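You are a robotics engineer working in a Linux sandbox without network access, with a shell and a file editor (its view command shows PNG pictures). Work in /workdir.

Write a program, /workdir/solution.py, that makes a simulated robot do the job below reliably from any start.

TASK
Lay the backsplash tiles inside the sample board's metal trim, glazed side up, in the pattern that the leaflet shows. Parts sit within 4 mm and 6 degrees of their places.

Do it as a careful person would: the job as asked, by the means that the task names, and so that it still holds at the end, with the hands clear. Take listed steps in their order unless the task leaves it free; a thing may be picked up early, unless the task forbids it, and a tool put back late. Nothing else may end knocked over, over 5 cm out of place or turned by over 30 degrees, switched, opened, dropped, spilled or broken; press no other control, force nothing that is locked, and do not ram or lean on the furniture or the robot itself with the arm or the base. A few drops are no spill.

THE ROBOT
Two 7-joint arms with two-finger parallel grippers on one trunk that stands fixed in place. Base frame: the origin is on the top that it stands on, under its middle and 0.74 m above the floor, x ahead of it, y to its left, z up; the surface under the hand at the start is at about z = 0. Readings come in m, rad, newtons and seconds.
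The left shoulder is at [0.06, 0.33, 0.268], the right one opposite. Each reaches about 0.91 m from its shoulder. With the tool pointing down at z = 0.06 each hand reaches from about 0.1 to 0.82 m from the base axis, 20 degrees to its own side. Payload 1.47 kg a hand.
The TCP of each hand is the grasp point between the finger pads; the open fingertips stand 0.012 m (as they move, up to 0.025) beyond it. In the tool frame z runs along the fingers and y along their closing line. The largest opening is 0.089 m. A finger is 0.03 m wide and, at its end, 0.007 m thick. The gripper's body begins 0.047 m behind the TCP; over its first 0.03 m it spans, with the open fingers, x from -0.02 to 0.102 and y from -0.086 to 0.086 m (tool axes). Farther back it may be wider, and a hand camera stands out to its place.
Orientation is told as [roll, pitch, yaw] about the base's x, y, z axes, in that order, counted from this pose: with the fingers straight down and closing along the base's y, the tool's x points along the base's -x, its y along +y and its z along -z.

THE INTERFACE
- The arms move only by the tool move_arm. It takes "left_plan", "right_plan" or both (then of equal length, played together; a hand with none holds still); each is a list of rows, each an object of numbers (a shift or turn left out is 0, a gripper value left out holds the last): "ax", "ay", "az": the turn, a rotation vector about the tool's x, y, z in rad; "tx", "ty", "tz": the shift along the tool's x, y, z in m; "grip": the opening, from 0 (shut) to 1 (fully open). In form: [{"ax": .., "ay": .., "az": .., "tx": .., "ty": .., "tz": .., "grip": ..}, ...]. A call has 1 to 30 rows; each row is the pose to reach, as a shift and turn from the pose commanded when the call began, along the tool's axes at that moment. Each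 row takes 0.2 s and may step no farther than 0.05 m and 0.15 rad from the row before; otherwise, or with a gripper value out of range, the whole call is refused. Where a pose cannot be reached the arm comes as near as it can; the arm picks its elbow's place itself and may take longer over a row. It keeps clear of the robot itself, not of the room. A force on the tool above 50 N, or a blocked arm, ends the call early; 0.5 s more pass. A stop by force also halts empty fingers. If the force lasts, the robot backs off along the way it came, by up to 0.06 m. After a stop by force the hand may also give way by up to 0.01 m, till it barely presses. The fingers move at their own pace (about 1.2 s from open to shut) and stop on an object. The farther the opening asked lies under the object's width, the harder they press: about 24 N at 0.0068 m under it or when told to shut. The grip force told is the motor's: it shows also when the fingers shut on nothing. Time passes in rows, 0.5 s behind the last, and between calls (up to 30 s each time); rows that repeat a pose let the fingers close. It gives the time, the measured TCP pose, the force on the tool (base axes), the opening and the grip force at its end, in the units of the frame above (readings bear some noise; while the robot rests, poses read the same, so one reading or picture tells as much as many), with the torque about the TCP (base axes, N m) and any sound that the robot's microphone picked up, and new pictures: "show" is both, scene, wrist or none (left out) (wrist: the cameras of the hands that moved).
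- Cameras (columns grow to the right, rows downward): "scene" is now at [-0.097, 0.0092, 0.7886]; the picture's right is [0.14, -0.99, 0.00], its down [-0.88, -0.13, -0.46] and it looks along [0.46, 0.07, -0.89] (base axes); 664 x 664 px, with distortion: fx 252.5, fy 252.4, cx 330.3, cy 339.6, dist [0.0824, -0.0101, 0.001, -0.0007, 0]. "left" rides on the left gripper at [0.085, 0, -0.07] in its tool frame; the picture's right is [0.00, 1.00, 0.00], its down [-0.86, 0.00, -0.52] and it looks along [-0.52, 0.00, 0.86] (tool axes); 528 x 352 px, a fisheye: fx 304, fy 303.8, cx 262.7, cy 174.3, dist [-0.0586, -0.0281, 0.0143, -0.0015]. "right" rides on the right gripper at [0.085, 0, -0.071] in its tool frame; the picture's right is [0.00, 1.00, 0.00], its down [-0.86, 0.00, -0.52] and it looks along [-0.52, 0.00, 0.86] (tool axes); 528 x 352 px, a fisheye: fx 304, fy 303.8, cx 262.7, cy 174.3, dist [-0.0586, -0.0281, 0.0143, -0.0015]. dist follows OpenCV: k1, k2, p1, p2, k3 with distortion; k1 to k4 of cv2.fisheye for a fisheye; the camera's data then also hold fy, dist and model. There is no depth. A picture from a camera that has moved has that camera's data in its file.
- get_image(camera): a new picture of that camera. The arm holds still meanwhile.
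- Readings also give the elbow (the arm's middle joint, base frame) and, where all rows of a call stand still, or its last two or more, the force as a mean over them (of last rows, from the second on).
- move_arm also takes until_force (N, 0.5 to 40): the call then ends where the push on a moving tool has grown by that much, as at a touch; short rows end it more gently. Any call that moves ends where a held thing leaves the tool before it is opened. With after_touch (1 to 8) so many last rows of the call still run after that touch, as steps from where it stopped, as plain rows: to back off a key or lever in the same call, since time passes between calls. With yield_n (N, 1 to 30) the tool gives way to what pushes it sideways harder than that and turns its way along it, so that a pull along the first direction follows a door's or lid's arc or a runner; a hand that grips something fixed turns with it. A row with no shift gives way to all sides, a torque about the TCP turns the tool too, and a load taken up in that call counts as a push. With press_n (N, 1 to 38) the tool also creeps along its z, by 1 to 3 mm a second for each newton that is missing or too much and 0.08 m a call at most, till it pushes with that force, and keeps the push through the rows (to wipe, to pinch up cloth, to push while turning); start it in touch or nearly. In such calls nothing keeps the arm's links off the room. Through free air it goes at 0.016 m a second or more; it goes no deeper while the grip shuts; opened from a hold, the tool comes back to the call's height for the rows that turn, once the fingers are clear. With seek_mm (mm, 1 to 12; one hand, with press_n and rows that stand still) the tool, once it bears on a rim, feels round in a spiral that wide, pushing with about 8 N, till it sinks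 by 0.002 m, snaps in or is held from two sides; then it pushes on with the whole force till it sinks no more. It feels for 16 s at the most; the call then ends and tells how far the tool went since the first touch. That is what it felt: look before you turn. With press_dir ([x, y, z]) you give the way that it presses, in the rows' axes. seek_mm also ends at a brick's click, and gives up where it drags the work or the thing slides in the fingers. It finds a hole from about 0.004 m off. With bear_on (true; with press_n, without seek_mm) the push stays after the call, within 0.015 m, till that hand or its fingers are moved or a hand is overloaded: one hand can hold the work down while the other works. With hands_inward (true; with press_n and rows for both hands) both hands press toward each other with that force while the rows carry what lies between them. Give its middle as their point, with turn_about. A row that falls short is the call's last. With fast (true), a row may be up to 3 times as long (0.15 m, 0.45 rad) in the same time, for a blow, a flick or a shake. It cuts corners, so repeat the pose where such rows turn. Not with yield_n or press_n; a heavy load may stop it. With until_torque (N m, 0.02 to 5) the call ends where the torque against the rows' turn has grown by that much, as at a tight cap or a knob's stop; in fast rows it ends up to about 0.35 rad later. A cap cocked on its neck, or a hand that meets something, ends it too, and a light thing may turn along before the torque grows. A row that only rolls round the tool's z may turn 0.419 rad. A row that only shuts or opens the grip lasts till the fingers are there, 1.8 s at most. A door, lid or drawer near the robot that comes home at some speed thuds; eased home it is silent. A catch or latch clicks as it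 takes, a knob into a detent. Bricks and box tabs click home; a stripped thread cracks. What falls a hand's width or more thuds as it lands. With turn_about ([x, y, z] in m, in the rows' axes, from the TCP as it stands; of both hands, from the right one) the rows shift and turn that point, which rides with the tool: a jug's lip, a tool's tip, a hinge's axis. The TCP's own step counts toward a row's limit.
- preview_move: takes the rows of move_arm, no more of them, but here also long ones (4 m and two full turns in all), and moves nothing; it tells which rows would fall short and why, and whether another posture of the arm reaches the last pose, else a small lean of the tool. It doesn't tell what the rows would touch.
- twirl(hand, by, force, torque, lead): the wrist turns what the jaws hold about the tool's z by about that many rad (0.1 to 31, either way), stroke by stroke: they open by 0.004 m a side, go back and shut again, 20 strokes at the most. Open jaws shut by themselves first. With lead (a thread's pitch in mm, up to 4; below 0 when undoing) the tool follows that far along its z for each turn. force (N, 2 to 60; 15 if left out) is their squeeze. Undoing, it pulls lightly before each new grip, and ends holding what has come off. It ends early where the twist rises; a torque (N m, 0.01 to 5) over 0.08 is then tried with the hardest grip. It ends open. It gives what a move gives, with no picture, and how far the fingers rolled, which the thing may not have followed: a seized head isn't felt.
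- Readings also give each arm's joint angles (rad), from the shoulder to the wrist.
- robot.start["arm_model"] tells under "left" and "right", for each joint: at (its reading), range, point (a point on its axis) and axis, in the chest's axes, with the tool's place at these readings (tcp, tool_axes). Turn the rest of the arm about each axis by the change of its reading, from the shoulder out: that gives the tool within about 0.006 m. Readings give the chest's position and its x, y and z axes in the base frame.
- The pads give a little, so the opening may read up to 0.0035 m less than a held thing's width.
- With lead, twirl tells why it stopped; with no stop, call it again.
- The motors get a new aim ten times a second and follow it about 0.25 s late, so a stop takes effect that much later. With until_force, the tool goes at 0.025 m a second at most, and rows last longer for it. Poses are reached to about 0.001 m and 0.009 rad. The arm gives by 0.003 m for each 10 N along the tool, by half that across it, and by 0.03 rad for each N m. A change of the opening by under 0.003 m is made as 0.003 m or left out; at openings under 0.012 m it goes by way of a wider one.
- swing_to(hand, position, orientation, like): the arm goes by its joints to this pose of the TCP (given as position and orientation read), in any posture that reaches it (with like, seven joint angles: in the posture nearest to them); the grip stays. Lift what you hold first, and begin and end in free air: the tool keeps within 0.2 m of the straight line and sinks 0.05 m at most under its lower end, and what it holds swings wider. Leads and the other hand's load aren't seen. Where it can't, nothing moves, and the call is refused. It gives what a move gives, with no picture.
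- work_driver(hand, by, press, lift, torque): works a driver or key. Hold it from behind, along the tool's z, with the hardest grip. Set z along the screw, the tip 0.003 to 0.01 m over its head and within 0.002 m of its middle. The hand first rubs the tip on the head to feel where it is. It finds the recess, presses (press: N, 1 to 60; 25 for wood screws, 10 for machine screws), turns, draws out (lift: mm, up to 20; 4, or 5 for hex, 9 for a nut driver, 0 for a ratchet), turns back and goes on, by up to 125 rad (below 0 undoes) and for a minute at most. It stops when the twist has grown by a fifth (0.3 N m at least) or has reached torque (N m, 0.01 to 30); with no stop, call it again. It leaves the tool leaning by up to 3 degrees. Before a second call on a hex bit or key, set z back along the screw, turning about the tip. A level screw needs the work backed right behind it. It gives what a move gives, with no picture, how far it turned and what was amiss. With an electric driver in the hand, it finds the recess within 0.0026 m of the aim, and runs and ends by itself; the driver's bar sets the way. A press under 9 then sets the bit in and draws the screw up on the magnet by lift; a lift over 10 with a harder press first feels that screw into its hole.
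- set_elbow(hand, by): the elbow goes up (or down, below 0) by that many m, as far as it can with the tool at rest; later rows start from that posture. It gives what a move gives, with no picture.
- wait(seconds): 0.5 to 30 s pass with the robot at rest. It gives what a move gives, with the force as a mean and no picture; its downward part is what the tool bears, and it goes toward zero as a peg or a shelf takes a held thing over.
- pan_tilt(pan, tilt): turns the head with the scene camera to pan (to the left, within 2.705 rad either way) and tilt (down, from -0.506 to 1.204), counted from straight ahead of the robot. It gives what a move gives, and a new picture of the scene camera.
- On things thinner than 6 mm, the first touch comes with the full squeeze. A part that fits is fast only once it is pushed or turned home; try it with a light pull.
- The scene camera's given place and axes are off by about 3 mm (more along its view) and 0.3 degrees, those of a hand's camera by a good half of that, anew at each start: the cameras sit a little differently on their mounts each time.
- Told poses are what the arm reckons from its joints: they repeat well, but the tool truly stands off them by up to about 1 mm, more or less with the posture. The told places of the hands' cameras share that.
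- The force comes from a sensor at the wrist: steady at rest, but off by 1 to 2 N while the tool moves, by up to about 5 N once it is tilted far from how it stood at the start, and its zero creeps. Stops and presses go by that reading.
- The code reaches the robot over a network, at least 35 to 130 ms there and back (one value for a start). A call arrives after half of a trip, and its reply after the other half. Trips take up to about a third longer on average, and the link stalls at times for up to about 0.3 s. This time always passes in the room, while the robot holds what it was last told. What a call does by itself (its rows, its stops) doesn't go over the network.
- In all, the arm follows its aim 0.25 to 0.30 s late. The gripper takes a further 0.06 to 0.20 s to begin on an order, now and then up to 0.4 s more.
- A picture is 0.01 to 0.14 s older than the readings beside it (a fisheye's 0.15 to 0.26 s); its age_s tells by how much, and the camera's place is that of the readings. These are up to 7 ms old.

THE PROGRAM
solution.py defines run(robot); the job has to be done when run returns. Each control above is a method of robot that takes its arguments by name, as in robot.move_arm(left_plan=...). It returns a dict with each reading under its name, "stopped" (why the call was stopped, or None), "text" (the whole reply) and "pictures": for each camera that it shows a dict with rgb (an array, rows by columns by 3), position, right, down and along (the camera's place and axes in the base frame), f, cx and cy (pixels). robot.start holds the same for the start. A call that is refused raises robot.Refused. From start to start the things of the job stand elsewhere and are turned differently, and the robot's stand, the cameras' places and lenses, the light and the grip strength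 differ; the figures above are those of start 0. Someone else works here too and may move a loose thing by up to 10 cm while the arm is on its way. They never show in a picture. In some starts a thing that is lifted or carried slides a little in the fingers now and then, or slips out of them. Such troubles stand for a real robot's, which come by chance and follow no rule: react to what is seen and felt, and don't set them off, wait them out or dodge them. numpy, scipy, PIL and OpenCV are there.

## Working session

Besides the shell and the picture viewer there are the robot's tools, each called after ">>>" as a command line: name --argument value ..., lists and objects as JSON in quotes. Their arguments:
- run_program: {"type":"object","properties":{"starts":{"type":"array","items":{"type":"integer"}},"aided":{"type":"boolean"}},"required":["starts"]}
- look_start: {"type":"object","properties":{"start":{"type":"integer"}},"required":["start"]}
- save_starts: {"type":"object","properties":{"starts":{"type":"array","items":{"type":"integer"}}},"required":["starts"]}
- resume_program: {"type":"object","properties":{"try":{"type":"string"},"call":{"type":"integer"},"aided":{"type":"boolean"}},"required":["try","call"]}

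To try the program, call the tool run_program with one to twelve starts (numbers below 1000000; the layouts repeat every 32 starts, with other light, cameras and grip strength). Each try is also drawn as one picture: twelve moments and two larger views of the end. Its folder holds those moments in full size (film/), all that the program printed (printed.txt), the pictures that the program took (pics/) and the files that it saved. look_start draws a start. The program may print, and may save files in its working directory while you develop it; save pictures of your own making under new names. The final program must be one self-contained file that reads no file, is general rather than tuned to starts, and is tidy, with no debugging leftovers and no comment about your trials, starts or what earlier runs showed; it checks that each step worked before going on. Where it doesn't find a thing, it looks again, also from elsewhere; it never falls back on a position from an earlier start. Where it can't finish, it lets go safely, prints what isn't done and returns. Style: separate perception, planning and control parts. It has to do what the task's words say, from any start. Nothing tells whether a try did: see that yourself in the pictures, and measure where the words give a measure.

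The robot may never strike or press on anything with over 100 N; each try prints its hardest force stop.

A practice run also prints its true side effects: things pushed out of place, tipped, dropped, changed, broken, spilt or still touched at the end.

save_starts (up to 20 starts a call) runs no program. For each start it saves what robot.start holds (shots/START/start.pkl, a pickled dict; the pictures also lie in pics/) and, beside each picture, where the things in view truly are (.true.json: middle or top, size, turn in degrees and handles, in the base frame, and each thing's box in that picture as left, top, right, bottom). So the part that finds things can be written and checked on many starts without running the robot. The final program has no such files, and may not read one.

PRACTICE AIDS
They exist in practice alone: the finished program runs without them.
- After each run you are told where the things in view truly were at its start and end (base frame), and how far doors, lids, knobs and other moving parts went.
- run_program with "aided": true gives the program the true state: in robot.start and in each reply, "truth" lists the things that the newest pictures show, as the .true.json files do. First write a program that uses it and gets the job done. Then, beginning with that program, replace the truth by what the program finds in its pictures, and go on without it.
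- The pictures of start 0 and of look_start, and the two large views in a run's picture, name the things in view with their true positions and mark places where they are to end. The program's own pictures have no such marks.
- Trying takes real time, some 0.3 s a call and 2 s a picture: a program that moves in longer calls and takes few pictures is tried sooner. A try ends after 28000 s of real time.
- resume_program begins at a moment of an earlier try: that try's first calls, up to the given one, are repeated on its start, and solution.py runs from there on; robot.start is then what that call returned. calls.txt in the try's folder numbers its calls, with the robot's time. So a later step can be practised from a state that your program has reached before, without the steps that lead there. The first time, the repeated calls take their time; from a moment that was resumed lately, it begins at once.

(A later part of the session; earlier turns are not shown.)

```bash
cd /workdir; cat dev/p3b_steps.py
```

```text
# ----------------------------------------------------------------------------
# Planning: grasps, drags and the way into a slot
# ----------------------------------------------------------------------------

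# The joints between laid tiles leave no room for a finger, so a tile is held by the top of its
# sides only, and let go when it is in its slot with the fingertips just over its neighbours.
GRIP_DEPTH = 0.0045
DEEP_GRIP = 0.008
FINGER_CLEARANCE = 0.0013
FINGER_WIDTH = 0.030
FINGER_THICKNESS = 0.007
FINGER_TAPER = 0.25
HOVER_HEIGHT = LAID_TOP + THICKNESS + 0.015

# A tile is turned over by passing it between the hands, which face each other with level fingers.
MEETING_HEIGHT = 0.15
MEETING_DISTANCE = 0.15
TO_LEVEL = frame(turn=(0, np.pi / 2, 0))
TO_OTHER_FACE = frame((0, 0, -THICKNESS), (0, np.pi, 0))

# "hold" is the tool's pose in the tile's frame. A step without a slot leaves its tile on the table.
Grasp = namedtuple("Grasp", "hold opening cost")
Carry = namedtuple("Carry", "side tile grasp target slot")
Drag = namedtuple("Drag", "side tile touch end shift slot")
Toppling = namedtuple("Toppling", "side tile touch end")
Turnover = namedtuple("Turnover", "side tile grasp")


def finger_room(tool, opening, width, solids):
    """How far the open fingers keep from what they go down beside."""
    tips = apply(tool, [(x * FINGER_WIDTH / 2, y * width / 2, tip_reach(width)) for y in (-1, 1) for x in (-1, 1)])
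    room = 0.02
    for sign, lowest in zip((-1, 1), tips[:, 2].reshape(2, 2).min(axis=1)):
        for solid in solids:
            if solid.top > lowest - 0.001:
                thickness = FINGER_THICKNESS + FINGER_TAPER * (solid.top - lowest)
                near, far = sorted(sign * np.array([width / 2, opening / 2 + thickness]))
                section = at_height(box(-FINGER_WIDTH / 2, near, FINGER_WIDTH / 2, far), tip_reach(width))
                room = min(room, gap_between(apply(tool, section)[::-1, :2], solid.outline))
    return room


def grasps(scene, tile, without, least_room=0.002):
    """The ways to grip a tile across its width where it lies."""
    kind = KINDS[tile.kind]
    solids = [solid for solid in scene.solids(without) if gap_between(tile.outline, solid.outline) < 0.05]
    height = tip_reach(kind.width) - (GRIP_DEPTH if kind.lie == FACE_UP else DEEP_GRIP)
    found = []
    for quarter, heading, along in product(range(1 + (kind.symmetry == 4)), (np.pi / 2, -np.pi / 2), kind.grips):
        hold = flat(0, 0, 0, quarter * np.pi / 2) @ hand_pose((0, along, height), heading)
        clear = hand_room(scene, tile.pose @ hold)
        for play in (0.014, 0.008) if clear > 0.004 else ():
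            room = finger_room(tile.pose @ hold, kind.width + play, kind.width, solids)
            if room > least_room:
                cost = (15 * abs(along - kind.grips[0]) + 40 * (0.014 - play) + 60 * max(0, 0.007 - room)
                        + 25 * max(0, 0.02 - clear) + sum(np.allclose(hold, old) for old in tile.holds))
                found.append(Grasp(hold, kind.width + play, cost))
                break
    return found


def strain(chain, scene, tool, margin=0.0):
    """A cost for working near the limits of an arm's reach, or None beyond them."""
    if not chain.reaches(tool, margin):
        return None
    radius, clear = chain.polar(tool[:3, 3])[0], hand_room(scene, tool)
    if clear < 0.004 + margin / 2:
        return None
    return (4 * max(0, radius - 0.58) + 15 * max(0, 0.225 - radius) + 25 * max(0, 0.02 - clear)
            + 25 * max(0, 0.23 - chain.from_other_arm(tool[:3, 3])) + 0.6 * max(0, abs(chain.spin(tool)) - 2.2))


def takings(scene, chains, tile, without, margin=0.0):
    """The ways for an arm to take a tile, even if that lies off by the margin: cost, side and grasp."""
    return [(grasp.cost + cost, side, grasp) for grasp in grasps(scene, tile, without, 0.002 + 0.4 * margin)
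            for side, chain in chains.items()
            if (cost := strain(chain, scene, tile.pose @ grasp.hold, margin)) is not None]


def carries(scene, chains, tile, ways, place, slot, at_work=None):
    """The carries to a place that begin with one of these ways to take a tile, each with its cost."""
    found = []
    for taking, side, grasp in ways:
        chain, start = chains[side], tile.pose @ grasp.hold
        for target in alike_poses(tile.kind, place):
            goal = shifted(target @ grasp.hold, (0, 0, GRIP_DEPTH))
            putting = strain(chain, scene, goal)
            if putting is not None:
                effort = distance(start, goal) + 0.08 * abs(chain.spin(goal) - chain.spin(start))
                cost = taking + putting + effort + 0.15 * (side != at_work)
                found.append((cost, Carry(side, tile, grasp, target, slot)))
    return found


def least_cost(options):
    return min((option[0] for option in options), default=np.inf)


def cheapest(options, count):
    return [step for _, step in sorted(options, key=lambda option: option[0])[:count]]


def on_table(scene, outline):
    return outside_by(scene.table, outline).max() < -0.025 and 0.0 < outline[:, 0].min() < outline[:, 0].max() < 0.66


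def free_places(scene, tile, near):
    """Poses on the bare table with room around the tile, the nearest first."""
    solids = scene.solids(tile)
    points = area_points(scene.table, 0.03)
    poses = []
    for yaw in yaw_of(tile.pose) + np.arange(0, 2 * np.pi / KINDS[tile.kind].symmetry, np.pi / 4):
        outline = footprint(flat(0, 0, 0, yaw), KINDS[tile.kind].outline)
        room = np.min([gap_between(outline, solid.outline, points) for solid in solids], axis=0)
        poses += [flat(*point, THICKNESS, yaw) for point in points[room > 0.028] if on_table(scene, outline + point)]
    return sorted(poses, key=lambda pose: distance(pose, near))


def relays(scene, chains, tile, slot):
    """Carries to a free place from which the tile can be laid with another grip or by the other arm."""
    place = scene.board @ slot_pose(PATTERN[slot])
    ways = takings(scene, chains, tile, tile)
    options = []
    for spot in free_places(scene, tile, blend(flat(*tile.pose[:2, 3]), place, 0.5))[:1500] if ways else ():
        there = carries(scene, chains, tile, ways, spot, None)
        if there and (distance(spot, tile.pose) > 0.02 or abs(wrap(yaw_of(spot) - yaw_of(tile.pose))) > 0.3):
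            moved = Tile(tile.kind, spot)
            onward = carries(scene, chains, moved, takings(scene, chains, moved, tile, 0.01), place, slot)
            if onward:
                options.append((least_cost(there) + least_cost(onward), cheapest(there, 1)[0]))
        if len(options) >= 25 and least_cost(options) < 0.5 + 0.02 * len(options):
            break
    return cheapest(options, 6)


def touch_pose(point, heading, bearing, lean):
    """The shut fingertips on a point, the hand leaning toward the bearing."""
    tool = hand_pose((0, 0, 0), heading, lean * np.array([-np.sin(bearing), np.cos(bearing), 0]))
    corner = np.sign(np.round(-tool[2, :2], 2)) * (FINGER_WIDTH / 2, FINGER_THICKNESS)
    return shifted(tool, point - apply(tool, (*corner, tip_reach(0.0))))


def touches(scene, chains, tile, shift, slot=None):
    """Drags of a tile by this shift with the shut fingertips on its face, each with its cost."""
    kind = KINDS[tile.kind]
    points = apply(tile.pose, at_height(area_points(inset(kind.outline, min(0.006, kind.width / 3)), 0.003), 0.0))
    offsets = points - apply(tile.pose, (*kind.middle, 0))
    ahead = np.append(shift, 0) / (np.linalg.norm(shift) + 0.005)
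    swerve = np.linalg.norm(offsets, axis=1) + 2 * np.abs(np.cross(offsets, ahead)[:, 2]) - 0.8 * offsets @ ahead
    solids, options = scene.supports(tile), []
    for side, chain in chains.items():
        radii = np.linalg.norm(points[:, :2] - chain.base, axis=1)
        crowding = np.maximum(0, OTHER_ARM_RADIUS + 0.01 - chain.from_other_arm(points))
        marks = [swerve + 50 * (np.maximum(0, least - radii) + crowding) for least in (0.122, 0.132, 0.145)]
        for best in set(np.argmin(marks, axis=1)):
            start, end = points[best], points[best] + (*shift, 0)
            far, lean = max(radii[best], chain.polar(end)[0]), chain.lean_needed(start)
            last_lean = max(chain.lean_needed(end), min(lean, 0.1))
            if far > FARTHEST or crowding[best] > 0.01 or last_lean > 5 * lean + 1e-9:
                continue
            for aside, spin in product((0.0, 0.5, -0.5) if lean else (0.0,), (1.57, -1.57, 0.0)):
                bearing = chain.polar(start)[1] + aside
                touch, last = (touch_pose(point, bearing + spin, bearing, angle / np.cos(aside))
                               for point, angle in ((start, lean), (end, last_lean)))
                way = [blend(touch, last, share) for share in (0.0, 0.33, 0.67, 1.0)]
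                clear = min(min(hand_room(scene, tool), headroom(solids, tool)) for tool in way)
                if clear > 0.004 and abs(chain.spin(last)) < WRIST_RANGE:
                    awkward = (spin == 0) != (radii[best] < 0.142)
                    cost = swerve[best] + 0.1 * far + 0.04 * awkward + 0.02 * abs(aside) + 2 * max(0, 0.02 - clear)
                    options.append((cost, Drag(side, tile, touch, last, shift, slot)))
    return options


def free_shifts(scene, tile):
    """Shifts by which a tile can be slid, each with a cost for its length and for what it grazes, the best first."""
    bottom = tile.corners[:, 2].min()
    shifts = np.array([length * np.array([np.cos(angle), np.sin(angle)])
                       for length in np.arange(0.02, 0.29, 0.015) for angle in np.arange(32) * np.pi / 16])
    costs = np.linalg.norm(shifts, axis=1)
    for wall in scene.solids(tile):
        if wall.top > bottom + 0.003:
            now = gap_between(tile.outline, wall.outline)
            gaps = gap_between(tile.outline, wall.outline, np.linspace(0.1 * shifts, shifts, 10)).min(axis=0)
            bump = 0.1 if wall.top < PLATE_TOP - 0.003 else np.inf
            costs += 6 * np.maximum(0, min(now, 0.015) - gaps) + np.where(gaps < min(now, 0.004) - 0.001, bump, 0)
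    return [(costs[i], shifts[i]) for i in np.argsort(costs)
            if costs[i] < np.inf and on_table(scene, tile.outline + shifts[i])]


def topplings(scene, chains, tile, without):
    """Pushes that tip a tile from its edge onto a face, at best onto its back, each with its cost."""
    solids, options = scene.solids(without), []
    for sign, heading, (side, chain) in product((1, -1), (np.pi / 2, -np.pi / 2), chains.items()):
        fallen = footprint(tile.pose @ flat(sign * 0.018, 0), GLAZES[tile.glaze].outline)
        room = min((gap_between(fallen, solid.outline) for solid in solids if solid.top > tile.top - 0.02), default=1.0)
        start, end = (apply(tile.pose, (sign * x, 0, z)) for x, z in ((-0.022, -0.008), (0.008, -0.002)))
        swept = footprint(tile.pose @ flat(sign * -0.007, 0), box(-0.025, -0.018, 0.025, 0.018))
        free = all(solid.top < start[2] - 0.002 or gap_between(swept, solid.outline) > 0 for solid in solids)
        tools = [hand_pose(tip + (0, 0, tip_reach(0.0)), yaw_of(tile.pose) + heading) for tip in (start, end)]
        strains = [strain(chain, scene, tool) for tool in tools]
        if room > 0.003 and free and None not in strains:
            options.append((sum(strains) + 3 * (sign < 0), Toppling(side, tile, *tools)))
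    return options


def offer_pose(scene, chain, held):
    """Where a hand holds a tile out to the other one: between the arms, fingers level and the camera on top."""
    poses = [hand_pose((x, 0.02 * chain.side, MEETING_HEIGHT - held[0, 3]), -chain.side * np.pi / 2) @ TO_LEVEL
             for x in (0.36, 0.32, 0.28)]
    return max(poses, key=lambda pose: min(0.07, hand_room(scene, pose)))


def upright(tool):
    """The pose with the fingers down, for a hand that is pitched toward its camera."""
    x, y, _ = tool[:3, 1]
    return hand_pose(tool[:3, 3], np.arctan2(y, x) + np.pi / 2)


def counter_grip(kind, held):
    """The grip on a held tile from its other face, beside the fingers that hold it, in their tool's frame."""
    x, _, z = apply(held, (0, np.mean(KINDS[kind].grips), -THICKNESS))
    return frame((2 * x, 0, z + tip_reach(KINDS[kind].width) - DEEP_GRIP), (np.pi, 0, 0))


def drags_to_free(scene, chains, tile):
    """Drags that bring a tile to where it can be taken, or else a bit away from the arms' feet."""
    options, halfway = [], []
    for cost, shift in free_shifts(scene, tile):
        moved = Tile(tile.kind, resting_pose(tile.kind, shifted(tile.pose, (*shift, 0)), scene.supports(tile)))
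        taking = least_cost(topplings(scene, chains, moved, tile) if tile.lie == ON_EDGE
                            else takings(scene, chains, moved, tile, 0.015))
        gain = scene.from_feet(moved) - scene.from_feet(tile)
        if taking < np.inf:
            options += [(cost + 0.15 * taking + extra, drag) for extra, drag in
                        sorted(touches(scene, chains, tile, shift), key=lambda option: option[0])[:4]]
        elif gain > 0.03 and len(halfway) < 20:
            halfway += [(cost - 2 * gain + extra, drag) for extra, drag in touches(scene, chains, tile, shift)]
        if len(options) >= 40:
            break
    return cheapest(options, 20) + cheapest(halfway, 10)


def clearances(scene, slot, shifts):
    """How surely a slot's tile passes the trim, and the laid tiles, at each of these shifts from its place."""
    outline = Tile(PATTERN[slot].kind, slot_pose(PATTERN[slot])).outline
    return [np.prod([expit(gap_between(outline, other, shifts) / 0.0002)
                     for other in others if gap_between(outline, other) < 0.01], axis=0)
            for others in (TRIM_BARS, scene.laid_outlines(slot))]


def entry_pose(scene, slot, blocked):
    """The pose on the board at which a slot's tile is most likely to go in.

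    "blocked" lists the poses at which it came to a stop before. The height of each tells whether it
    met the trim or a tile, and so to which side the measurements may be off.
    """
    place = slot_pose(PATTERN[slot])
    errors = area_points(box(-0.003, -0.003, 0.003, 0.003), 0.0004)
    belief = (1 + (errors ** 2).sum(axis=1) / 0.0015 ** 2) ** -3
    for pose in blocked:
        trim, tiles = clearances(scene, slot, (pose - place)[:2, 3] + errors)
        on_trim = pose[2, 3] - THICKNESS < (TRIM_TOP + LAID_TOP) / 2
        belief *= 0.8 * (tiles * (1 - trim) if on_trim else 1 - tiles) + 0.2 * (1 - trim * tiles) + 1e-4
    shifts = area_points(box(-0.004, -0.004, 0.004, 0.004), 0.0003)
    trim, tiles = clearances(scene, slot, shifts[:, None] + errors)
    chances = (trim * tiles) @ belief / belief.sum()
    return slot_pose(PATTERN[slot], shifts[np.argmax(chances - np.linalg.norm(shifts - PATTERN[slot].snug, axis=1))])


def seat_pose(slot):
    return slot_pose(PATTERN[slot], PATTERN[slot].snug)


def misplacement(slot, pose):
    """How far a pose on the board is from a slot's place, and by how much it is turned."""
    place = slot_pose(PATTERN[slot])
    return distance(pose, place), abs(wrap(yaw_of(nearest_alike(PATTERN[slot].kind, pose, place)) - yaw_of(place)))


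def is_in_place(slot, pose):
    shift, turn = misplacement(slot, pose)
    return shift < 0.0034 and turn < np.radians(4.5)


def rightings(scene, chains, tile):
    """Steps toward bringing a tile's glazed side up."""
    if tile.lie == ON_EDGE:
        yield from cheapest(topplings(scene, chains, tile, tile), 6)
    else:
        yield from cheapest([(cost, Turnover(side, tile, grasp))
                             for cost, side, grasp in takings(scene, chains, tile, tile)], 6)
    yield from drags_to_free(scene, chains, tile)


def next_steps(scene, chains, slot, at_work):
    """Steps that bring a slot nearer to being filled, the preferred ones first. Dropped tiles come first."""
    glaze = PATTERN[slot].kind
    place = scene.board @ slot_pose(PATTERN[slot])
    tiles = [tile for tile in scene.loose if tile.glaze == glaze]
    tiles = [tile for tile in tiles if tile.lie != FACE_UP or tile.top > THICKNESS + 0.004] or tiles
    for tile in sorted(scene.loose, key=lambda tile: -tile.top):
        in_slot = tile not in tiles and gap_between(tile.outline, Tile(glaze, place).outline) < 0
        in_the_way = in_slot or tile not in tiles and any(map(tile.lies_on, tiles))
        if tile.lie != FACE_UP and (in_the_way or tile in tiles):
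            yield from rightings(scene, chains, tile)
            return
        if in_the_way:
            yield from relays(scene, chains, tile, [other.kind for other in PATTERN].index(tile.glaze))
            yield from drags_to_free(scene, chains, tile)
            return
    slides = []
    for tile in tiles:
        shift, turn = misplacement(slot, inverse(scene.board) @ tile.pose)
        if shift < 0.03 and turn < 0.12:
            to_seat = (scene.board @ seat_pose(slot) - tile.pose)[:2, 3]
            slides += cheapest(touches(scene, chains, tile, to_seat, slot), 9)
    if slides and slides[0].tile.drags < 2:
        yield from slides
    yield from cheapest([option for tile in tiles for option in
                         carries(scene, chains, tile, takings(scene, chains, tile, tile), place, slot, at_work)], 10)
    for tile in tiles:
        yield from relays(scene, chains, tile, slot)
    yield from slides
    for tile in sorted(tiles, key=lambda tile: (tile.drags, -scene.from_feet(tile))):
        yield from drags_to_free(scene, chains, tile)


def carry_height(scene, tile, hold):
    """The TCP's height at which a held tile passes over all that lies on the table."""
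    highest = max(solid.top for solid in scene.supports(tile))
    return max(highest, LAID_TOP) + HOVER_HEIGHT - LAID_TOP + hold[2, 3]


def look_pose(grip):
    """Where the hand stops over a grip, with its fingertips clear of the board, to look."""
    return raised(grip, max(grip[2, 3] + 0.03, LAID_TOP + 0.036))


def whole_path(chain, scene, start, step):
    """All that the hand goes through for a step, or None if there is no free way."""
    if isinstance(step, (Drag, Toppling)):
        there = route(chain, scene, start, step.touch)
        return there and there + [[step.end]]
    grip = step.tile.pose @ step.grasp.hold
    there = route(chain, scene, start, grip)
    held = inverse(step.grasp.hold)
    if isinstance(step, Turnover):
        goal = upright(offer_pose(scene, chain, held))
    else:
        goal = shifted(step.target @ step.grasp.hold, (0, 0, GRIP_DEPTH))
    onward = route(chain, scene, grip, goal, carry_height(scene, step.tile, step.grasp.hold),
                   loaded_hand(step.tile.kind, held))
    return there and onward and there + onward


def lowest_fingertip(tool, opening):
    corners = box(-FINGER_WIDTH / 2, -opening / 2 - FINGER_THICKNESS, FINGER_WIDTH / 2, opening / 2 + FINGER_THICKNESS)
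    return float(apply(tool, at_height(corners, tip_reach(opening)))[:, 2].min())


def release_pose(target, held, width):
    """The tool's pose that has the held tile over its target and the fingertips just over the target's face."""
    tool = target @ inverse(held)
    return shifted(tool, (0, 0, max(0.0, target[2, 3] + FINGER_CLEARANCE - lowest_fingertip(tool, width))))
```

>>> run_program --starts '[24,25,26,27,28,29,30,31,56,57,58,59]' --aided false

```text
start 24: the program ran to its end; ended at 402 s after 305 calls; force stops 0; side effects: none; picture: runs/021_start24/film.png
truly, at the start (base frame, m): tile sample board middle [0.382, -0.007, 0.015], turned -87.0 degrees; angled tile middle [0.161, -0.182, 0.006], turned 129.0 degrees; angled tile middle [0.596, 0.262, 0.006], turned -98.0 degrees; liner tile middle [0.447, -0.466, 0.006], turned 124.0 degrees; mini subway tile middle [0.306, 0.241, 0.006], turned 76.0 degrees; mini subway tile middle [0.262, -0.367, 0.006], turned 102.0 degrees; flower tile middle [0.54, -0.132, 0.006], turned 88.0 degrees; mini subway tile middle [0.43, 0.25, 0.006], turned -29.0 degrees; mini subway tile middle [0.448, -0.25, 0.006], turned -113.0 degrees; liner tile middle [0.441, 0.455, 0.006], turned -57.0 degrees; angled tile middle [0.415, -0.35, 0.006], turned -102.0 degrees; angled tile middle [0.213, 0.364, 0.006], turned 58.0 degrees; leaflet middle [0.679, -0.026, 0.133], turned -90.0 degrees
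truly, at the end (base frame, m): tile sample board middle [0.382, -0.007, 0.015], turned -87.0 degrees; angled tile middle [0.355, 0.117, 0.026], turned -86.0 degrees; angled tile middle [0.369, -0.134, 0.026], turned -87.0 degrees; liner tile middle [0.393, -0.092, 0.026], turned 93.0 degrees; mini subway tile middle [0.336, 0.017, 0.026], turned 3.0 degrees; mini subway tile middle [0.365, -0.057, 0.026], turned 93.0 degrees; flower tile middle [0.388, -0.006, 0.026], turned 94.0 degrees; mini subway tile middle [0.411, 0.046, 0.026], turned -87.0 degrees; mini subway tile middle [0.44, -0.027, 0.026], turned -177.0 degrees; liner tile middle [0.382, 0.082, 0.026], turned -87.0 degrees; angled tile middle [0.406, 0.12, 0.026], turned 93.0 degrees; angled tile middle [0.421, -0.13, 0.026], turned 93.0 degrees
All tiles are laid.

start 25: the program ran to its end; ended at 481 s after 356 calls; force stops 0; side effects: none; picture: runs/021_start25/film.png
truly, at the start (base frame, m): tile sample board middle [0.352, 0.057, 0.015], turned -89.0 degrees; angled tile middle [0.161, -0.081, 0.006], turned 99.0 degrees; angled tile middle [0.565, 0.383, 0.006], turned 170.0 degrees; liner tile middle [0.267, -0.438, 0.006], turned -57.0 degrees; mini subway tile middle [0.296, 0.295, 0.006], turned -99.0 degrees; mini subway tile middle [0.273, -0.299, 0.006], turned 4.0 degrees; flower tile middle [0.517, 0.194, 0.006], turned -49.0 degrees; mini subway tile middle [0.568, 0.29, 0.006], turned 91.0 degrees; mini subway tile middle [0.471, -0.182, 0.006], turned 109.0 degrees; liner tile middle [0.438, 0.563, 0.006], turned -99.0 degrees; angled tile middle [0.513, -0.288, 0.006], turned -80.0 degrees; angled tile middle [0.203, 0.4, 0.006], turned -34.0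 degrees; leaflet middle [0.672, 0.008, 0.133], turned -90.0 degrees
truly, at the end (base frame, m): tile sample board middle [0.352, 0.057, 0.015], turned -89.0 degrees; angled tile middle [0.329, 0.183, 0.026], turned -89.0 degrees; angled tile middle [0.381, 0.184, 0.026], turned 91.0 degrees; liner tile middle [0.361, -0.029, 0.026], turned -89.0 degrees; mini subway tile middle [0.382, 0.111, 0.026], turned -89.0 degrees; mini subway tile middle [0.334, 0.009, 0.026], turned 91.0 degrees; flower tile middle [0.357, 0.06, 0.026], turned -87.0 degrees; mini subway tile middle [0.409, 0.036, 0.026], turned 1.0 degrees; mini subway tile middle [0.306, 0.082, 0.026], turned -179.0 degrees; liner tile middle [0.356, 0.147, 0.026], turned -89.0 degrees; angled tile middle [0.335, -0.069, 0.026], turned -89.0 degrees; angled tile middle [0.386, -0.068, 0.026], turned 92.0 degrees
All tiles are laid.

start 26: the program ran to its end; ended at 476 s after 328 calls; force stops 0; side effects: none; picture: runs/021_start26/film.png
truly, at the start (base frame, m): tile sample board middle [0.282, 0.064, 0.015], turned -179.0 degrees; angled tile middle [0.238, -0.121, 0.006], turned -93.0 degrees; angled tile middle [0.376, 0.457, 0.006], turned -90.0 degrees; liner tile middle [0.394, -0.291, 0.006], turned 123.0 degrees; mini subway tile middle [0.375, 0.252, 0.006], turned 178.0 degrees; mini subway tile middle [0.178, -0.222, 0.006], turned 119.0 degrees; flower tile middle [0.407, 0.361, 0.006], turned 82.0 degrees; mini subway tile middle [0.524, 0.42, 0.006], turned -74.0 degrees; mini subway tile middle [0.388, -0.101, 0.006], turned -102.0 degrees; liner tile middle [0.239, 0.286, 0.006], turned -142.0 degrees; angled tile middle [0.528, -0.18, 0.006],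 turned -103.0 degrees; angled tile middle [0.133, 0.491, 0.006], turned 62.0 degrees; leaflet middle [0.586, 0.115, 0.133], turned -92.0 degrees
truly, at the end (base frame, m): tile sample board middle [0.282, 0.064, 0.015], turned -179.0 degrees; angled tile middle [0.408, 0.087, 0.026], turned -179.0 degrees; angled tile middle [0.408, 0.036, 0.026], turned 1.0 degrees; liner tile middle [0.372, 0.059, 0.026], turned -179.0 degrees; mini subway tile middle [0.308, 0.109, 0.026], turned 91.0 degrees; mini subway tile middle [0.233, 0.083, 0.026], turned -179.0 degrees; flower tile middle [0.284, 0.059, 0.026], turned 0.0 degrees; mini subway tile middle [0.259, 0.007, 0.026], turned -89.0 degrees; mini subway tile middle [0.334, 0.034, 0.026], turned 0.0 degrees; liner tile middle [0.196, 0.056, 0.026], turned -179.0 degrees; angled tile middle [0.156, 0.082, 0.026], turned -179.0 degrees; angled tile middle [0.157, 0.03, 0.026], turned 1.0 degrees
All tiles are laid.

start 27: the program ran to its end; ended at 463 s after 314 calls; force stops 0; side effects: pressed on porch siding with the arm or base; picture: runs/021_start27/film.png
truly, at the start (base frame, m): tile sample board middle [0.288, -0.201, 0.015], turned -97.0 degrees; angled tile middle [0.383, -0.446, 0.006], turned -89.0 degrees; angled tile middle [0.564, 0.213, 0.006], turned -118.0 degrees; liner tile middle [0.486, -0.246, 0.006], turned -3.0 degrees; mini subway tile middle [0.36, 0.084, 0.006], turned -76.0 degrees; mini subway tile middle [0.492, -0.668, 0.006], turned -5.0 degrees; flower tile middle [0.503, 0.111, 0.006], turned -57.0 degrees; mini subway tile middle [0.481, -0.08, 0.006], turned -180.0 degrees; mini subway tile middle [0.165, -0.588, 0.006], turned -95.0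 degrees; liner tile middle [0.263, 0.281, 0.006], turned 149.0 degrees; angled tile middle [0.532, -0.519, 0.006], turned 124.0 degrees; angled tile middle [0.189, 0.079, 0.006], turned 49.0 degrees; leaflet middle [0.671, -0.219, 0.133], turned -88.0 degrees
truly, at the end (base frame, m): tile sample board middle [0.287, -0.201, 0.015], turned -97.0 degrees; angled tile middle [0.304, -0.329, 0.026], turned 83.0 degrees; angled tile middle [0.335, -0.08, 0.026], turned 83.0 degrees; liner tile middle [0.305, -0.114, 0.026], turned 83.0 degrees; mini subway tile middle [0.325, -0.154, 0.026], turned -97.0 degrees; mini subway tile middle [0.262, -0.246, 0.026], turned 83.0 degrees; flower tile middle [0.293, -0.2, 0.026], turned -97.0 degrees; mini subway tile middle [0.247, -0.169, 0.026], turned 172.0 degrees; mini subway tile middle [0.34, -0.23, 0.026], turned -7.0 degrees; liner tile middle [0.284, -0.286, 0.026], turned 83.0 degrees; angled tile middle [0.252, -0.323, 0.026], turned -97.0 degrees; angled tile middle [0.283, -0.074, 0.026], turned -97.0 degrees
All tiles are laid.

start 28: the program ran to its end; ended at 534 s after 363 calls; force stops 0; side effects: none; picture: runs/021_start28/film.png
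truly, at the start (base frame, m): tile sample board middle [0.256, -0.006, 0.015], turned -8.0 degrees; angled tile middle [0.186, -0.212, 0.006], turned -80.0 degrees; angled tile middle [0.276, 0.37, 0.006], turned -80.0 degrees; liner tile middle [0.403, -0.25, 0.006], turned -171.0 degrees; mini subway tile middle [0.212, 0.54, 0.006], turned 177.0 degrees; mini subway tile middle [0.268, -0.337, 0.006], turned 167.0 degrees; flower tile middle [0.378, 0.171, 0.006], turned -165.0 degrees; mini subway tile middle [0.494, 0.298, 0.006], turned 96.0 degrees; mini subway tile middle [0.38, -0.47, 0.006], turned 96.0 degrees; liner tile middle [0.442, 0.447, 0.006], turned 151.0 degrees; angled tile middle [0.485, -0.29, 0.006], turned -169.0 degrees; angled tile middle [0.264, 0.271, 0.006], turned 82.0 degrees; leaflet middle [0.575, 0.038, 0.133], turned -92.0 degrees
truly, at the end (base frame, m): tile sample board middle [0.256, -0.006, 0.015], turned -8.0 degrees; angled tile middle [0.385, 0.007, 0.026], turned 172.0 degrees; angled tile middle [0.136, 0.041, 0.026], turned 172.0 degrees; liner tile middle [0.17, 0.013, 0.026], turned 172.0 degrees; mini subway tile middle [0.21, 0.032, 0.026], turned -8.0 degrees; mini subway tile middle [0.288, 0.046, 0.026], turned -98.0 degrees; flower tile middle [0.256, -0.001, 0.026], turned 172.0 degrees; mini subway tile middle [0.302, -0.033, 0.026], turned -8.0 degrees; mini subway tile middle [0.224, -0.047, 0.026], turned -98.0 degrees; liner tile middle [0.342, -0.013, 0.026], turned -8.0 degrees; angled tile middle [0.378, -0.044, 0.026], turned -8.0 degrees; angled tile middle [0.13, -0.008, 0.026], turned -8.0 degrees
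All tiles are laid.

start 29: the program ran to its end; ended at 449 s after 331 calls; force stops 0; side effects: none; picture: runs/021_start29/film.png
truly, at the start (base frame, m): tile sample board middle [0.255, 0.026, 0.015], turned -178.0 degrees; angled tile middle [0.219, -0.217, 0.006], turned -92.0 degrees; angled tile middle [0.471, 0.345, 0.006], turned -152.0 degrees; liner tile middle [0.398, -0.512, 0.006], turned 141.0 degrees; mini subway tile middle [0.292, 0.229, 0.006], turned 3.0 degrees; mini subway tile middle [0.262, -0.346, 0.006], turned -97.0 degrees; flower tile middle [0.506, 0.135, 0.006], turned -124.0 degrees; mini subway tile middle [0.48, 0.239, 0.006], turned 97.0 degrees; mini subway tile middle [0.406, -0.153, 0.006], turned -104.0 degrees; liner tile middle [0.392, 0.513, 0.006], turned 78.0 degrees; angled tile middle [0.508, -0.304, 0.006], turned -103.0 degrees; angled tile middle [0.216, 0.41, 0.006], turned -83.0 degrees; leaflet middle [0.667, -0.023, 0.133], turned -87.0 degrees
truly, at the end (base frame, m): tile sample board middle [0.255, 0.026, 0.015], turned -178.0 degrees; angled tile middle [0.381, 0.05, 0.026], turned -178.0 degrees; angled tile middle [0.129, 0.042, 0.026], turned -179.0 degrees; liner tile middle [0.345, 0.023, 0.026], turned -178.0 degrees; mini subway tile middle [0.28, 0.071, 0.026], turned -88.0 degrees; mini subway tile middle [0.206, 0.044, 0.026], turned 2.0 degrees; flower tile middle [0.256, 0.02, 0.026], turned -178.0 degrees; mini subway tile middle [0.233, -0.032, 0.026], turned 91.0 degrees; mini subway tile middle [0.307, -0.004, 0.026], turned 1.0 degrees; liner tile middle [0.17, 0.016, 0.026], turned 2.0 degrees; angled tile middle [0.382, 0.0, 0.026], turned 2.0 degrees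; angled tile middle [0.13, -0.01, 0.026], turned 2.0 degrees
All tiles are laid.

start 30: the program ran to its end; ended at 461 s after 338 calls; force stops 0; side effects: none; picture: runs/021_start30/film.png
truly, at the start (base frame, m): tile sample board middle [0.316, -0.091, 0.015], turned -90.0 degrees; angled tile middle [0.282, -0.34, 0.006], turned -80.0 degrees; angled tile middle [0.423, 0.215, 0.006], turned -103.0 degrees; liner tile middle [0.413, -0.552, 0.006], turned -58.0 degrees; mini subway tile middle [0.127, 0.002, 0.006], turned 113.0 degrees; mini subway tile middle [0.297, -0.487, 0.006], turned 180.0 degrees; flower tile middle [0.506, -0.169, 0.006], turned 179.0 degrees; mini subway tile middle [0.512, 0.128, 0.006], turned -104.0 degrees; mini subway tile middle [0.443, -0.375, 0.006], turned -119.0 degrees; liner tile middle [0.507, 0.334, 0.006], turned 107.0 degrees; angled tile middle [0.565, -0.481, 0.006], turned -179.0 degrees; angled tile middle [0.158, 0.212, 0.006], turned 118.0 degrees; leaflet middle [0.679, -0.12, 0.133], turned -90.0 degrees
truly, at the end (base frame, m): tile sample board middle [0.316, -0.091, 0.015], turned -90.0 degrees; angled tile middle [0.295, 0.034, 0.026], turned -90.0 degrees; angled tile middle [0.347, 0.034, 0.026], turned 91.0 degrees; liner tile middle [0.322, -0.178, 0.026], turned 90.0 degrees; mini subway tile middle [0.347, -0.04, 0.026], turned 90.0 degrees; mini subway tile middle [0.296, -0.14, 0.026], turned -89.0 degrees; flower tile middle [0.321, -0.09, 0.026], turned -180.0 degrees; mini subway tile middle [0.271, -0.065, 0.026], turned -180.0 degrees; mini subway tile middle [0.373, -0.115, 0.026], turned 0.0 degrees; liner tile middle [0.322, -0.003, 0.026], turned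 90.0 degrees; angled tile middle [0.296, -0.217, 0.026], turned -90.0 degrees; angled tile middle [0.348, -0.217, 0.026], turned 91.0 degrees
All tiles are laid.

start 31: the program ran to its end; ended at 425 s after 304 calls; force stops 0; side effects: none; picture: runs/021_start31/film.png
truly, at the start (base frame, m): tile sample board middle [0.227, -0.008, 0.015], turned 99.0 degrees; angled tile middle [0.294, -0.25, 0.006], turned -89.0 degrees; angled tile middle [0.514, 0.332, 0.006], turned 30.0 degrees; liner tile middle [0.293, -0.374, 0.006], turned -138.0 degrees; mini subway tile middle [0.289, 0.296, 0.006], turned -33.0 degrees; mini subway tile middle [0.335, -0.539, 0.006], turned -178.0 degrees; flower tile middle [0.411, 0.14, 0.006], turned -6.0 degrees; mini subway tile middle [0.468, -0.113, 0.006], turned 146.0 degrees; mini subway tile middle [0.433, -0.244, 0.006], turned -78.0 degrees; liner tile middle [0.327, 0.504, 0.006], turned 126.0 degrees; angled tile middle [0.528, -0.399, 0.006], turned 39.0 degrees; angled tile middle [0.415, 0.267, 0.006], turned 167.0 degrees; leaflet middle [0.679, -0.02, 0.133], turned -90.0 degrees
truly, at the end (base frame, m): tile sample board middle [0.227, -0.008, 0.015], turned 99.0 degrees; angled tile middle [0.267, -0.13, 0.026], turned 99.0 degrees; angled tile middle [0.215, -0.138, 0.026], turned -81.0 degrees; liner tile middle [0.235, -0.097, 0.026], turned -81.0 degrees; mini subway tile middle [0.167, 0.006, 0.026], turned -171.0 degrees; mini subway tile middle [0.238, 0.043, 0.026], turned -81.0 degrees; flower tile middle [0.221, -0.011, 0.026], turned 9.0 degrees; mini subway tile middle [0.275, -0.028, 0.026], turned -171.0 degrees; mini subway tile middle [0.204, -0.065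, 0.026], turned -80.0 degrees; liner tile middle [0.208, 0.075, 0.026], turned 99.0 degrees; angled tile middle [0.227, 0.119, 0.026], turned 99.0 degrees; angled tile middle [0.177, 0.111, 0.026], turned -81.0 degrees
All tiles are laid.

start 56: the program ran to its end; ended at 431 s after 316 calls; force stops 0; side effects: none; picture: runs/021_start56/film.png
truly, at the start (base frame, m): tile sample board middle [0.382, -0.007, 0.015], turned -87.0 degrees; angled tile middle [0.161, -0.182, 0.006], turned 129.0 degrees; angled tile middle [0.596, 0.262, 0.006], turned -98.0 degrees; liner tile middle [0.447, -0.466, 0.006], turned 124.0 degrees; mini subway tile middle [0.306, 0.241, 0.006], turned 76.0 degrees; mini subway tile middle [0.262, -0.367, 0.006], turned 102.0 degrees; flower tile middle [0.54, -0.132, 0.006], turned 88.0 degrees; mini subway tile middle [0.43, 0.25, 0.006], turned -29.0 degrees; mini subway tile middle [0.448, -0.25, 0.006], turned -113.0 degrees; liner tile middle [0.441, 0.455, 0.006], turned -57.0 degrees; angled tile middle [0.415, -0.35, 0.006], turned -102.0 degrees; angled tile middle [0.213, 0.364, 0.006], turned 58.0 degrees; leaflet middle [0.679, -0.026, 0.133], turned -90.0 degrees
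truly, at the end (base frame, m): tile sample board middle [0.382, -0.007, 0.015], turned -87.0 degrees; angled tile middle [0.355, 0.117, 0.026], turned -87.0 degrees; angled tile middle [0.369, -0.134, 0.026], turned -86.0 degrees; liner tile middle [0.393, -0.092, 0.026], turned 93.0 degrees; mini subway tile middle [0.336, 0.016, 0.026], turned 4.0 degrees; mini subway tile middle [0.366, -0.056, 0.026], turned 94.0 degrees; flower tile middle [0.387, -0.005, 0.026], turned 93.0 degrees; mini subway tile middle [0.411, 0.045, 0.026], turned -87.0 degrees; mini subway tile middle [0.44, -0.027, 0.026], turned 3.0 degrees; liner tile middle [0.382, 0.081, 0.026], turned -87.0 degrees; angled tile middle [0.406, 0.12, 0.026], turned 94.0 degrees; angled tile middle [0.421, -0.13, 0.026], turned 93.0 degrees
All tiles are laid.

start 57: the program ran to its end; ended at 539 s after 403 calls; force stops 0; side effects: none; picture: runs/021_start57/film.png
truly, at the start (base frame, m): tile sample board middle [0.352, 0.057, 0.015], turned -89.0 degrees; angled tile middle [0.161, -0.081, 0.006], turned 99.0 degrees; angled tile middle [0.565, 0.383, 0.006], turned 170.0 degrees; liner tile middle [0.267, -0.438, 0.006], turned -57.0 degrees; mini subway tile middle [0.296, 0.295, 0.006], turned -99.0 degrees; mini subway tile middle [0.273, -0.299, 0.006], turned 4.0 degrees; flower tile middle [0.517, 0.194, 0.006], turned -49.0 degrees; mini subway tile middle [0.568, 0.29, 0.006], turned 91.0 degrees; mini subway tile middle [0.471, -0.182, 0.006], turned 109.0 degrees; liner tile middle [0.438, 0.563, 0.006], turned -99.0 degrees; angled tile middle [0.513, -0.288, 0.006], turned -80.0 degrees; angled tile middle [0.203, 0.4, 0.006], turned -34.0 degrees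; leaflet middle [0.672, 0.008, 0.133], turned -90.0 degrees
truly, at the end (base frame, m): tile sample board middle [0.352, 0.057, 0.015], turned -89.0 degrees; angled tile middle [0.329, 0.183, 0.026], turned -89.0 degrees; angled tile middle [0.381, 0.184, 0.026], turned 91.0 degrees; liner tile middle [0.361, -0.029, 0.026], turned 92.0 degrees; mini subway tile middle [0.383, 0.11, 0.026], turned -89.0 degrees; mini subway tile middle [0.409, 0.036, 0.026], turned 1.0 degrees; flower tile middle [0.357, 0.059, 0.026], turned -88.0 degrees; mini subway tile middle [0.334, 0.008, 0.026], turned 91.0 degrees; mini subway tile middle [0.306, 0.082, 0.026], turned -179.0 degrees; liner tile middle [0.355, 0.146, 0.026], turned -89.0 degrees; angled tile middle [0.335, -0.069, 0.026], turned -89.0 degrees; angled tile middle [0.387, -0.067, 0.026], turned 91.0 degrees
All tiles are laid.

start 58: the program ran to its end; ended at 470 s after 328 calls; force stops 0; side effects: none; picture: runs/021_start58/film.png
truly, at the start (base frame, m): tile sample board middle [0.282, 0.064, 0.015], turned -179.0 degrees; angled tile middle [0.238, -0.121, 0.006], turned -93.0 degrees; angled tile middle [0.376, 0.457, 0.006], turned -90.0 degrees; liner tile middle [0.394, -0.291, 0.006], turned 123.0 degrees; mini subway tile middle [0.375, 0.252, 0.006], turned 178.0 degrees; mini subway tile middle [0.178, -0.222, 0.006], turned 119.0 degrees; flower tile middle [0.407, 0.361, 0.006], turned 82.0 degrees; mini subway tile middle [0.524, 0.42, 0.006], turned -74.0 degrees; mini subway tile middle [0.388, -0.101, 0.006], turned -102.0 degrees; liner tile middle [0.239, 0.286, 0.006], turned -142.0 degrees; angled tile middle [0.528, -0.18, 0.006], turned -103.0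 degrees; angled tile middle [0.133, 0.491, 0.006], turned 62.0 degrees; leaflet middle [0.586, 0.115, 0.133], turned -92.0 degrees
truly, at the end (base frame, m): tile sample board middle [0.282, 0.064, 0.015], turned -179.0 degrees; angled tile middle [0.407, 0.087, 0.026], turned -179.0 degrees; angled tile middle [0.408, 0.035, 0.026], turned 1.0 degrees; liner tile middle [0.371, 0.061, 0.026], turned -179.0 degrees; mini subway tile middle [0.308, 0.109, 0.026], turned 91.0 degrees; mini subway tile middle [0.233, 0.083, 0.026], turned -179.0 degrees; flower tile middle [0.283, 0.059, 0.026], turned 0.0 degrees; mini subway tile middle [0.259, 0.007, 0.026], turned -89.0 degrees; mini subway tile middle [0.335, 0.033, 0.026], turned 1.0 degrees; liner tile middle [0.196, 0.056, 0.026], turned -179.0 degrees; angled tile middle [0.156, 0.082, 0.026], turned -179.0 degrees; angled tile middle [0.157, 0.03, 0.026], turned 1.0 degrees
All tiles are laid.

start 59: the program ran to its end; ended at 489 s after 345 calls; force stops 0; side effects: pressed on porch siding with the arm or base; picture: runs/021_start59/film.png
truly, at the start (base frame, m): tile sample board middle [0.288, -0.201, 0.015], turned -97.0 degrees; angled tile middle [0.383, -0.446, 0.006], turned -89.0 degrees; angled tile middle [0.564, 0.213, 0.006], turned -118.0 degrees; liner tile middle [0.486, -0.246, 0.006], turned -3.0 degrees; mini subway tile middle [0.36, 0.084, 0.006], turned -76.0 degrees; mini subway tile middle [0.492, -0.668, 0.006], turned -5.0 degrees; flower tile middle [0.503, 0.111, 0.006], turned -57.0 degrees; mini subway tile middle [0.481, -0.08, 0.006], turned -180.0 degrees; mini subway tile middle [0.165, -0.588, 0.006], turned -95.0 degrees; liner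 tile middle [0.263, 0.281, 0.006], turned 149.0 degrees; angled tile middle [0.532, -0.519, 0.006], turned 124.0 degrees; angled tile middle [0.189, 0.079, 0.006], turned 49.0 degrees; leaflet middle [0.671, -0.219, 0.133], turned -88.0 degrees
truly, at the end (base frame, m): tile sample board middle [0.288, -0.201, 0.015], turned -97.0 degrees; angled tile middle [0.304, -0.329, 0.026], turned 83.0 degrees; angled tile middle [0.336, -0.081, 0.026], turned 83.0 degrees; liner tile middle [0.304, -0.114, 0.026], turned 83.0 degrees; mini subway tile middle [0.326, -0.154, 0.026], turned -97.0 degrees; mini subway tile middle [0.263, -0.246, 0.026], turned 83.0 degrees; flower tile middle [0.294, -0.2, 0.026], turned -97.0 degrees; mini subway tile middle [0.247, -0.168, 0.026], turned 173.0 degrees; mini subway tile middle [0.341, -0.231, 0.026], turned -7.0 degrees; liner tile middle [0.284, -0.286, 0.026], turned 83.0 degrees; angled tile middle [0.252, -0.323, 0.026], turned -97.0 degrees; angled tile middle [0.284, -0.074, 0.026], turned -96.0 degrees
All tiles are laid.
```

```bash
cd /workdir; mkdir -p keep/r21 keep/dev_r21; cp dev/p[0-9]*.py keep/dev_r21/; for s in 24 25 26 27 28 29 30 31 56 57 58 59; do cp -r runs/021_start$s keep/r21/$s; done; ls keep/r21/27 keep/r21/27/film; head -c 1500 keep/r21/27/calls.txt; cat keep/r21/27/printed.txt
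```

```text
keep/r21/27:
calls.txt
film
film.png
pics
printed.txt
solution.py

keep/r21/27/film:
00_0s.png
01_23s.png
02_53s.png
03_64s.png
04_86s.png
05_109s.png
06_147s.png
07_187s.png
08_234s.png
09_295s.png
10_384s.png
11_463s.png
1 1.6 s move_arm
2 5.1 s swing_to
3 6.2 s move_arm
4 9.7 s swing_to
5 9.8 s get_image
6 10.0 s get_image
7 10.1 s get_image
8 15.2 s move_arm
9 16.6 s set_elbow
10 16.7 s get_image
11 20.0 s move_arm
12 20.1 s get_image
13 23.4 s move_arm
14 23.5 s get_image
15 29.2 s move_arm
16 30.3 s set_elbow
17 31.3 s move_arm
18 35.2 s swing_to
19 40.3 s move_arm
20 40.4 s get_image
21 43.6 s move_arm
22 43.7 s get_image
23 47.0 s move_arm
24 48.4 s set_elbow
25 48.5 s get_image
26 52.0 s move_arm
27 53.3 s set_elbow
28 53.4 s get_image
29 53.6 s get_image
30 53.9 s get_image
31 54.0 s get_image
32 54.2 s get_image
33 57.8 s preview_move
34 63.7 s move_arm
35 63.8 s get_image
36 66.4 s move_arm
37 67.2 s move_arm
38 69.1 s move_arm
39 70.6 s move_arm
40 75.8 s move_arm
41 75.9 s get_image
42 77.3 s move_arm
43 79.0 s move_arm
44 79.1 s get_image
45 80.1 s move_arm
46 80.9 s move_arm
47 81.8 s move_arm
48 82.6 s move_arm
49 83.6 s move_arm
50 84.6 s move_arm
51 86.5 s move_arm
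52 88.4 s move_arm
53 89.8 s move_arm
54 89.9 s get_image
55 93.2 s move_arm
56 94.6 s set_elbow
57 94.7 s preview_move
58 98.2 s move_arm
59 98.3 s get_image
60 100.6 s move_arm
61 102.3 s move_arm
62 103.6 s move_arm
63 109.2 s move_arm
64 110.4 s set_elbow
65 110.5 s get_image
66 111.9 s move_arm
67 112.7 s move_arm
68 113.6 s move_arm
69 115.2 s move_arm
70 115.3 s get_image
71 116.2 s move_arm
72 117.1 s move_arm
73 117.9 s move_arm
74 119.1 s move_arm
75 120.2 s move_arm
76 121.8 s move_arm
77 123.7 s move_arAll tiles are laid.
```

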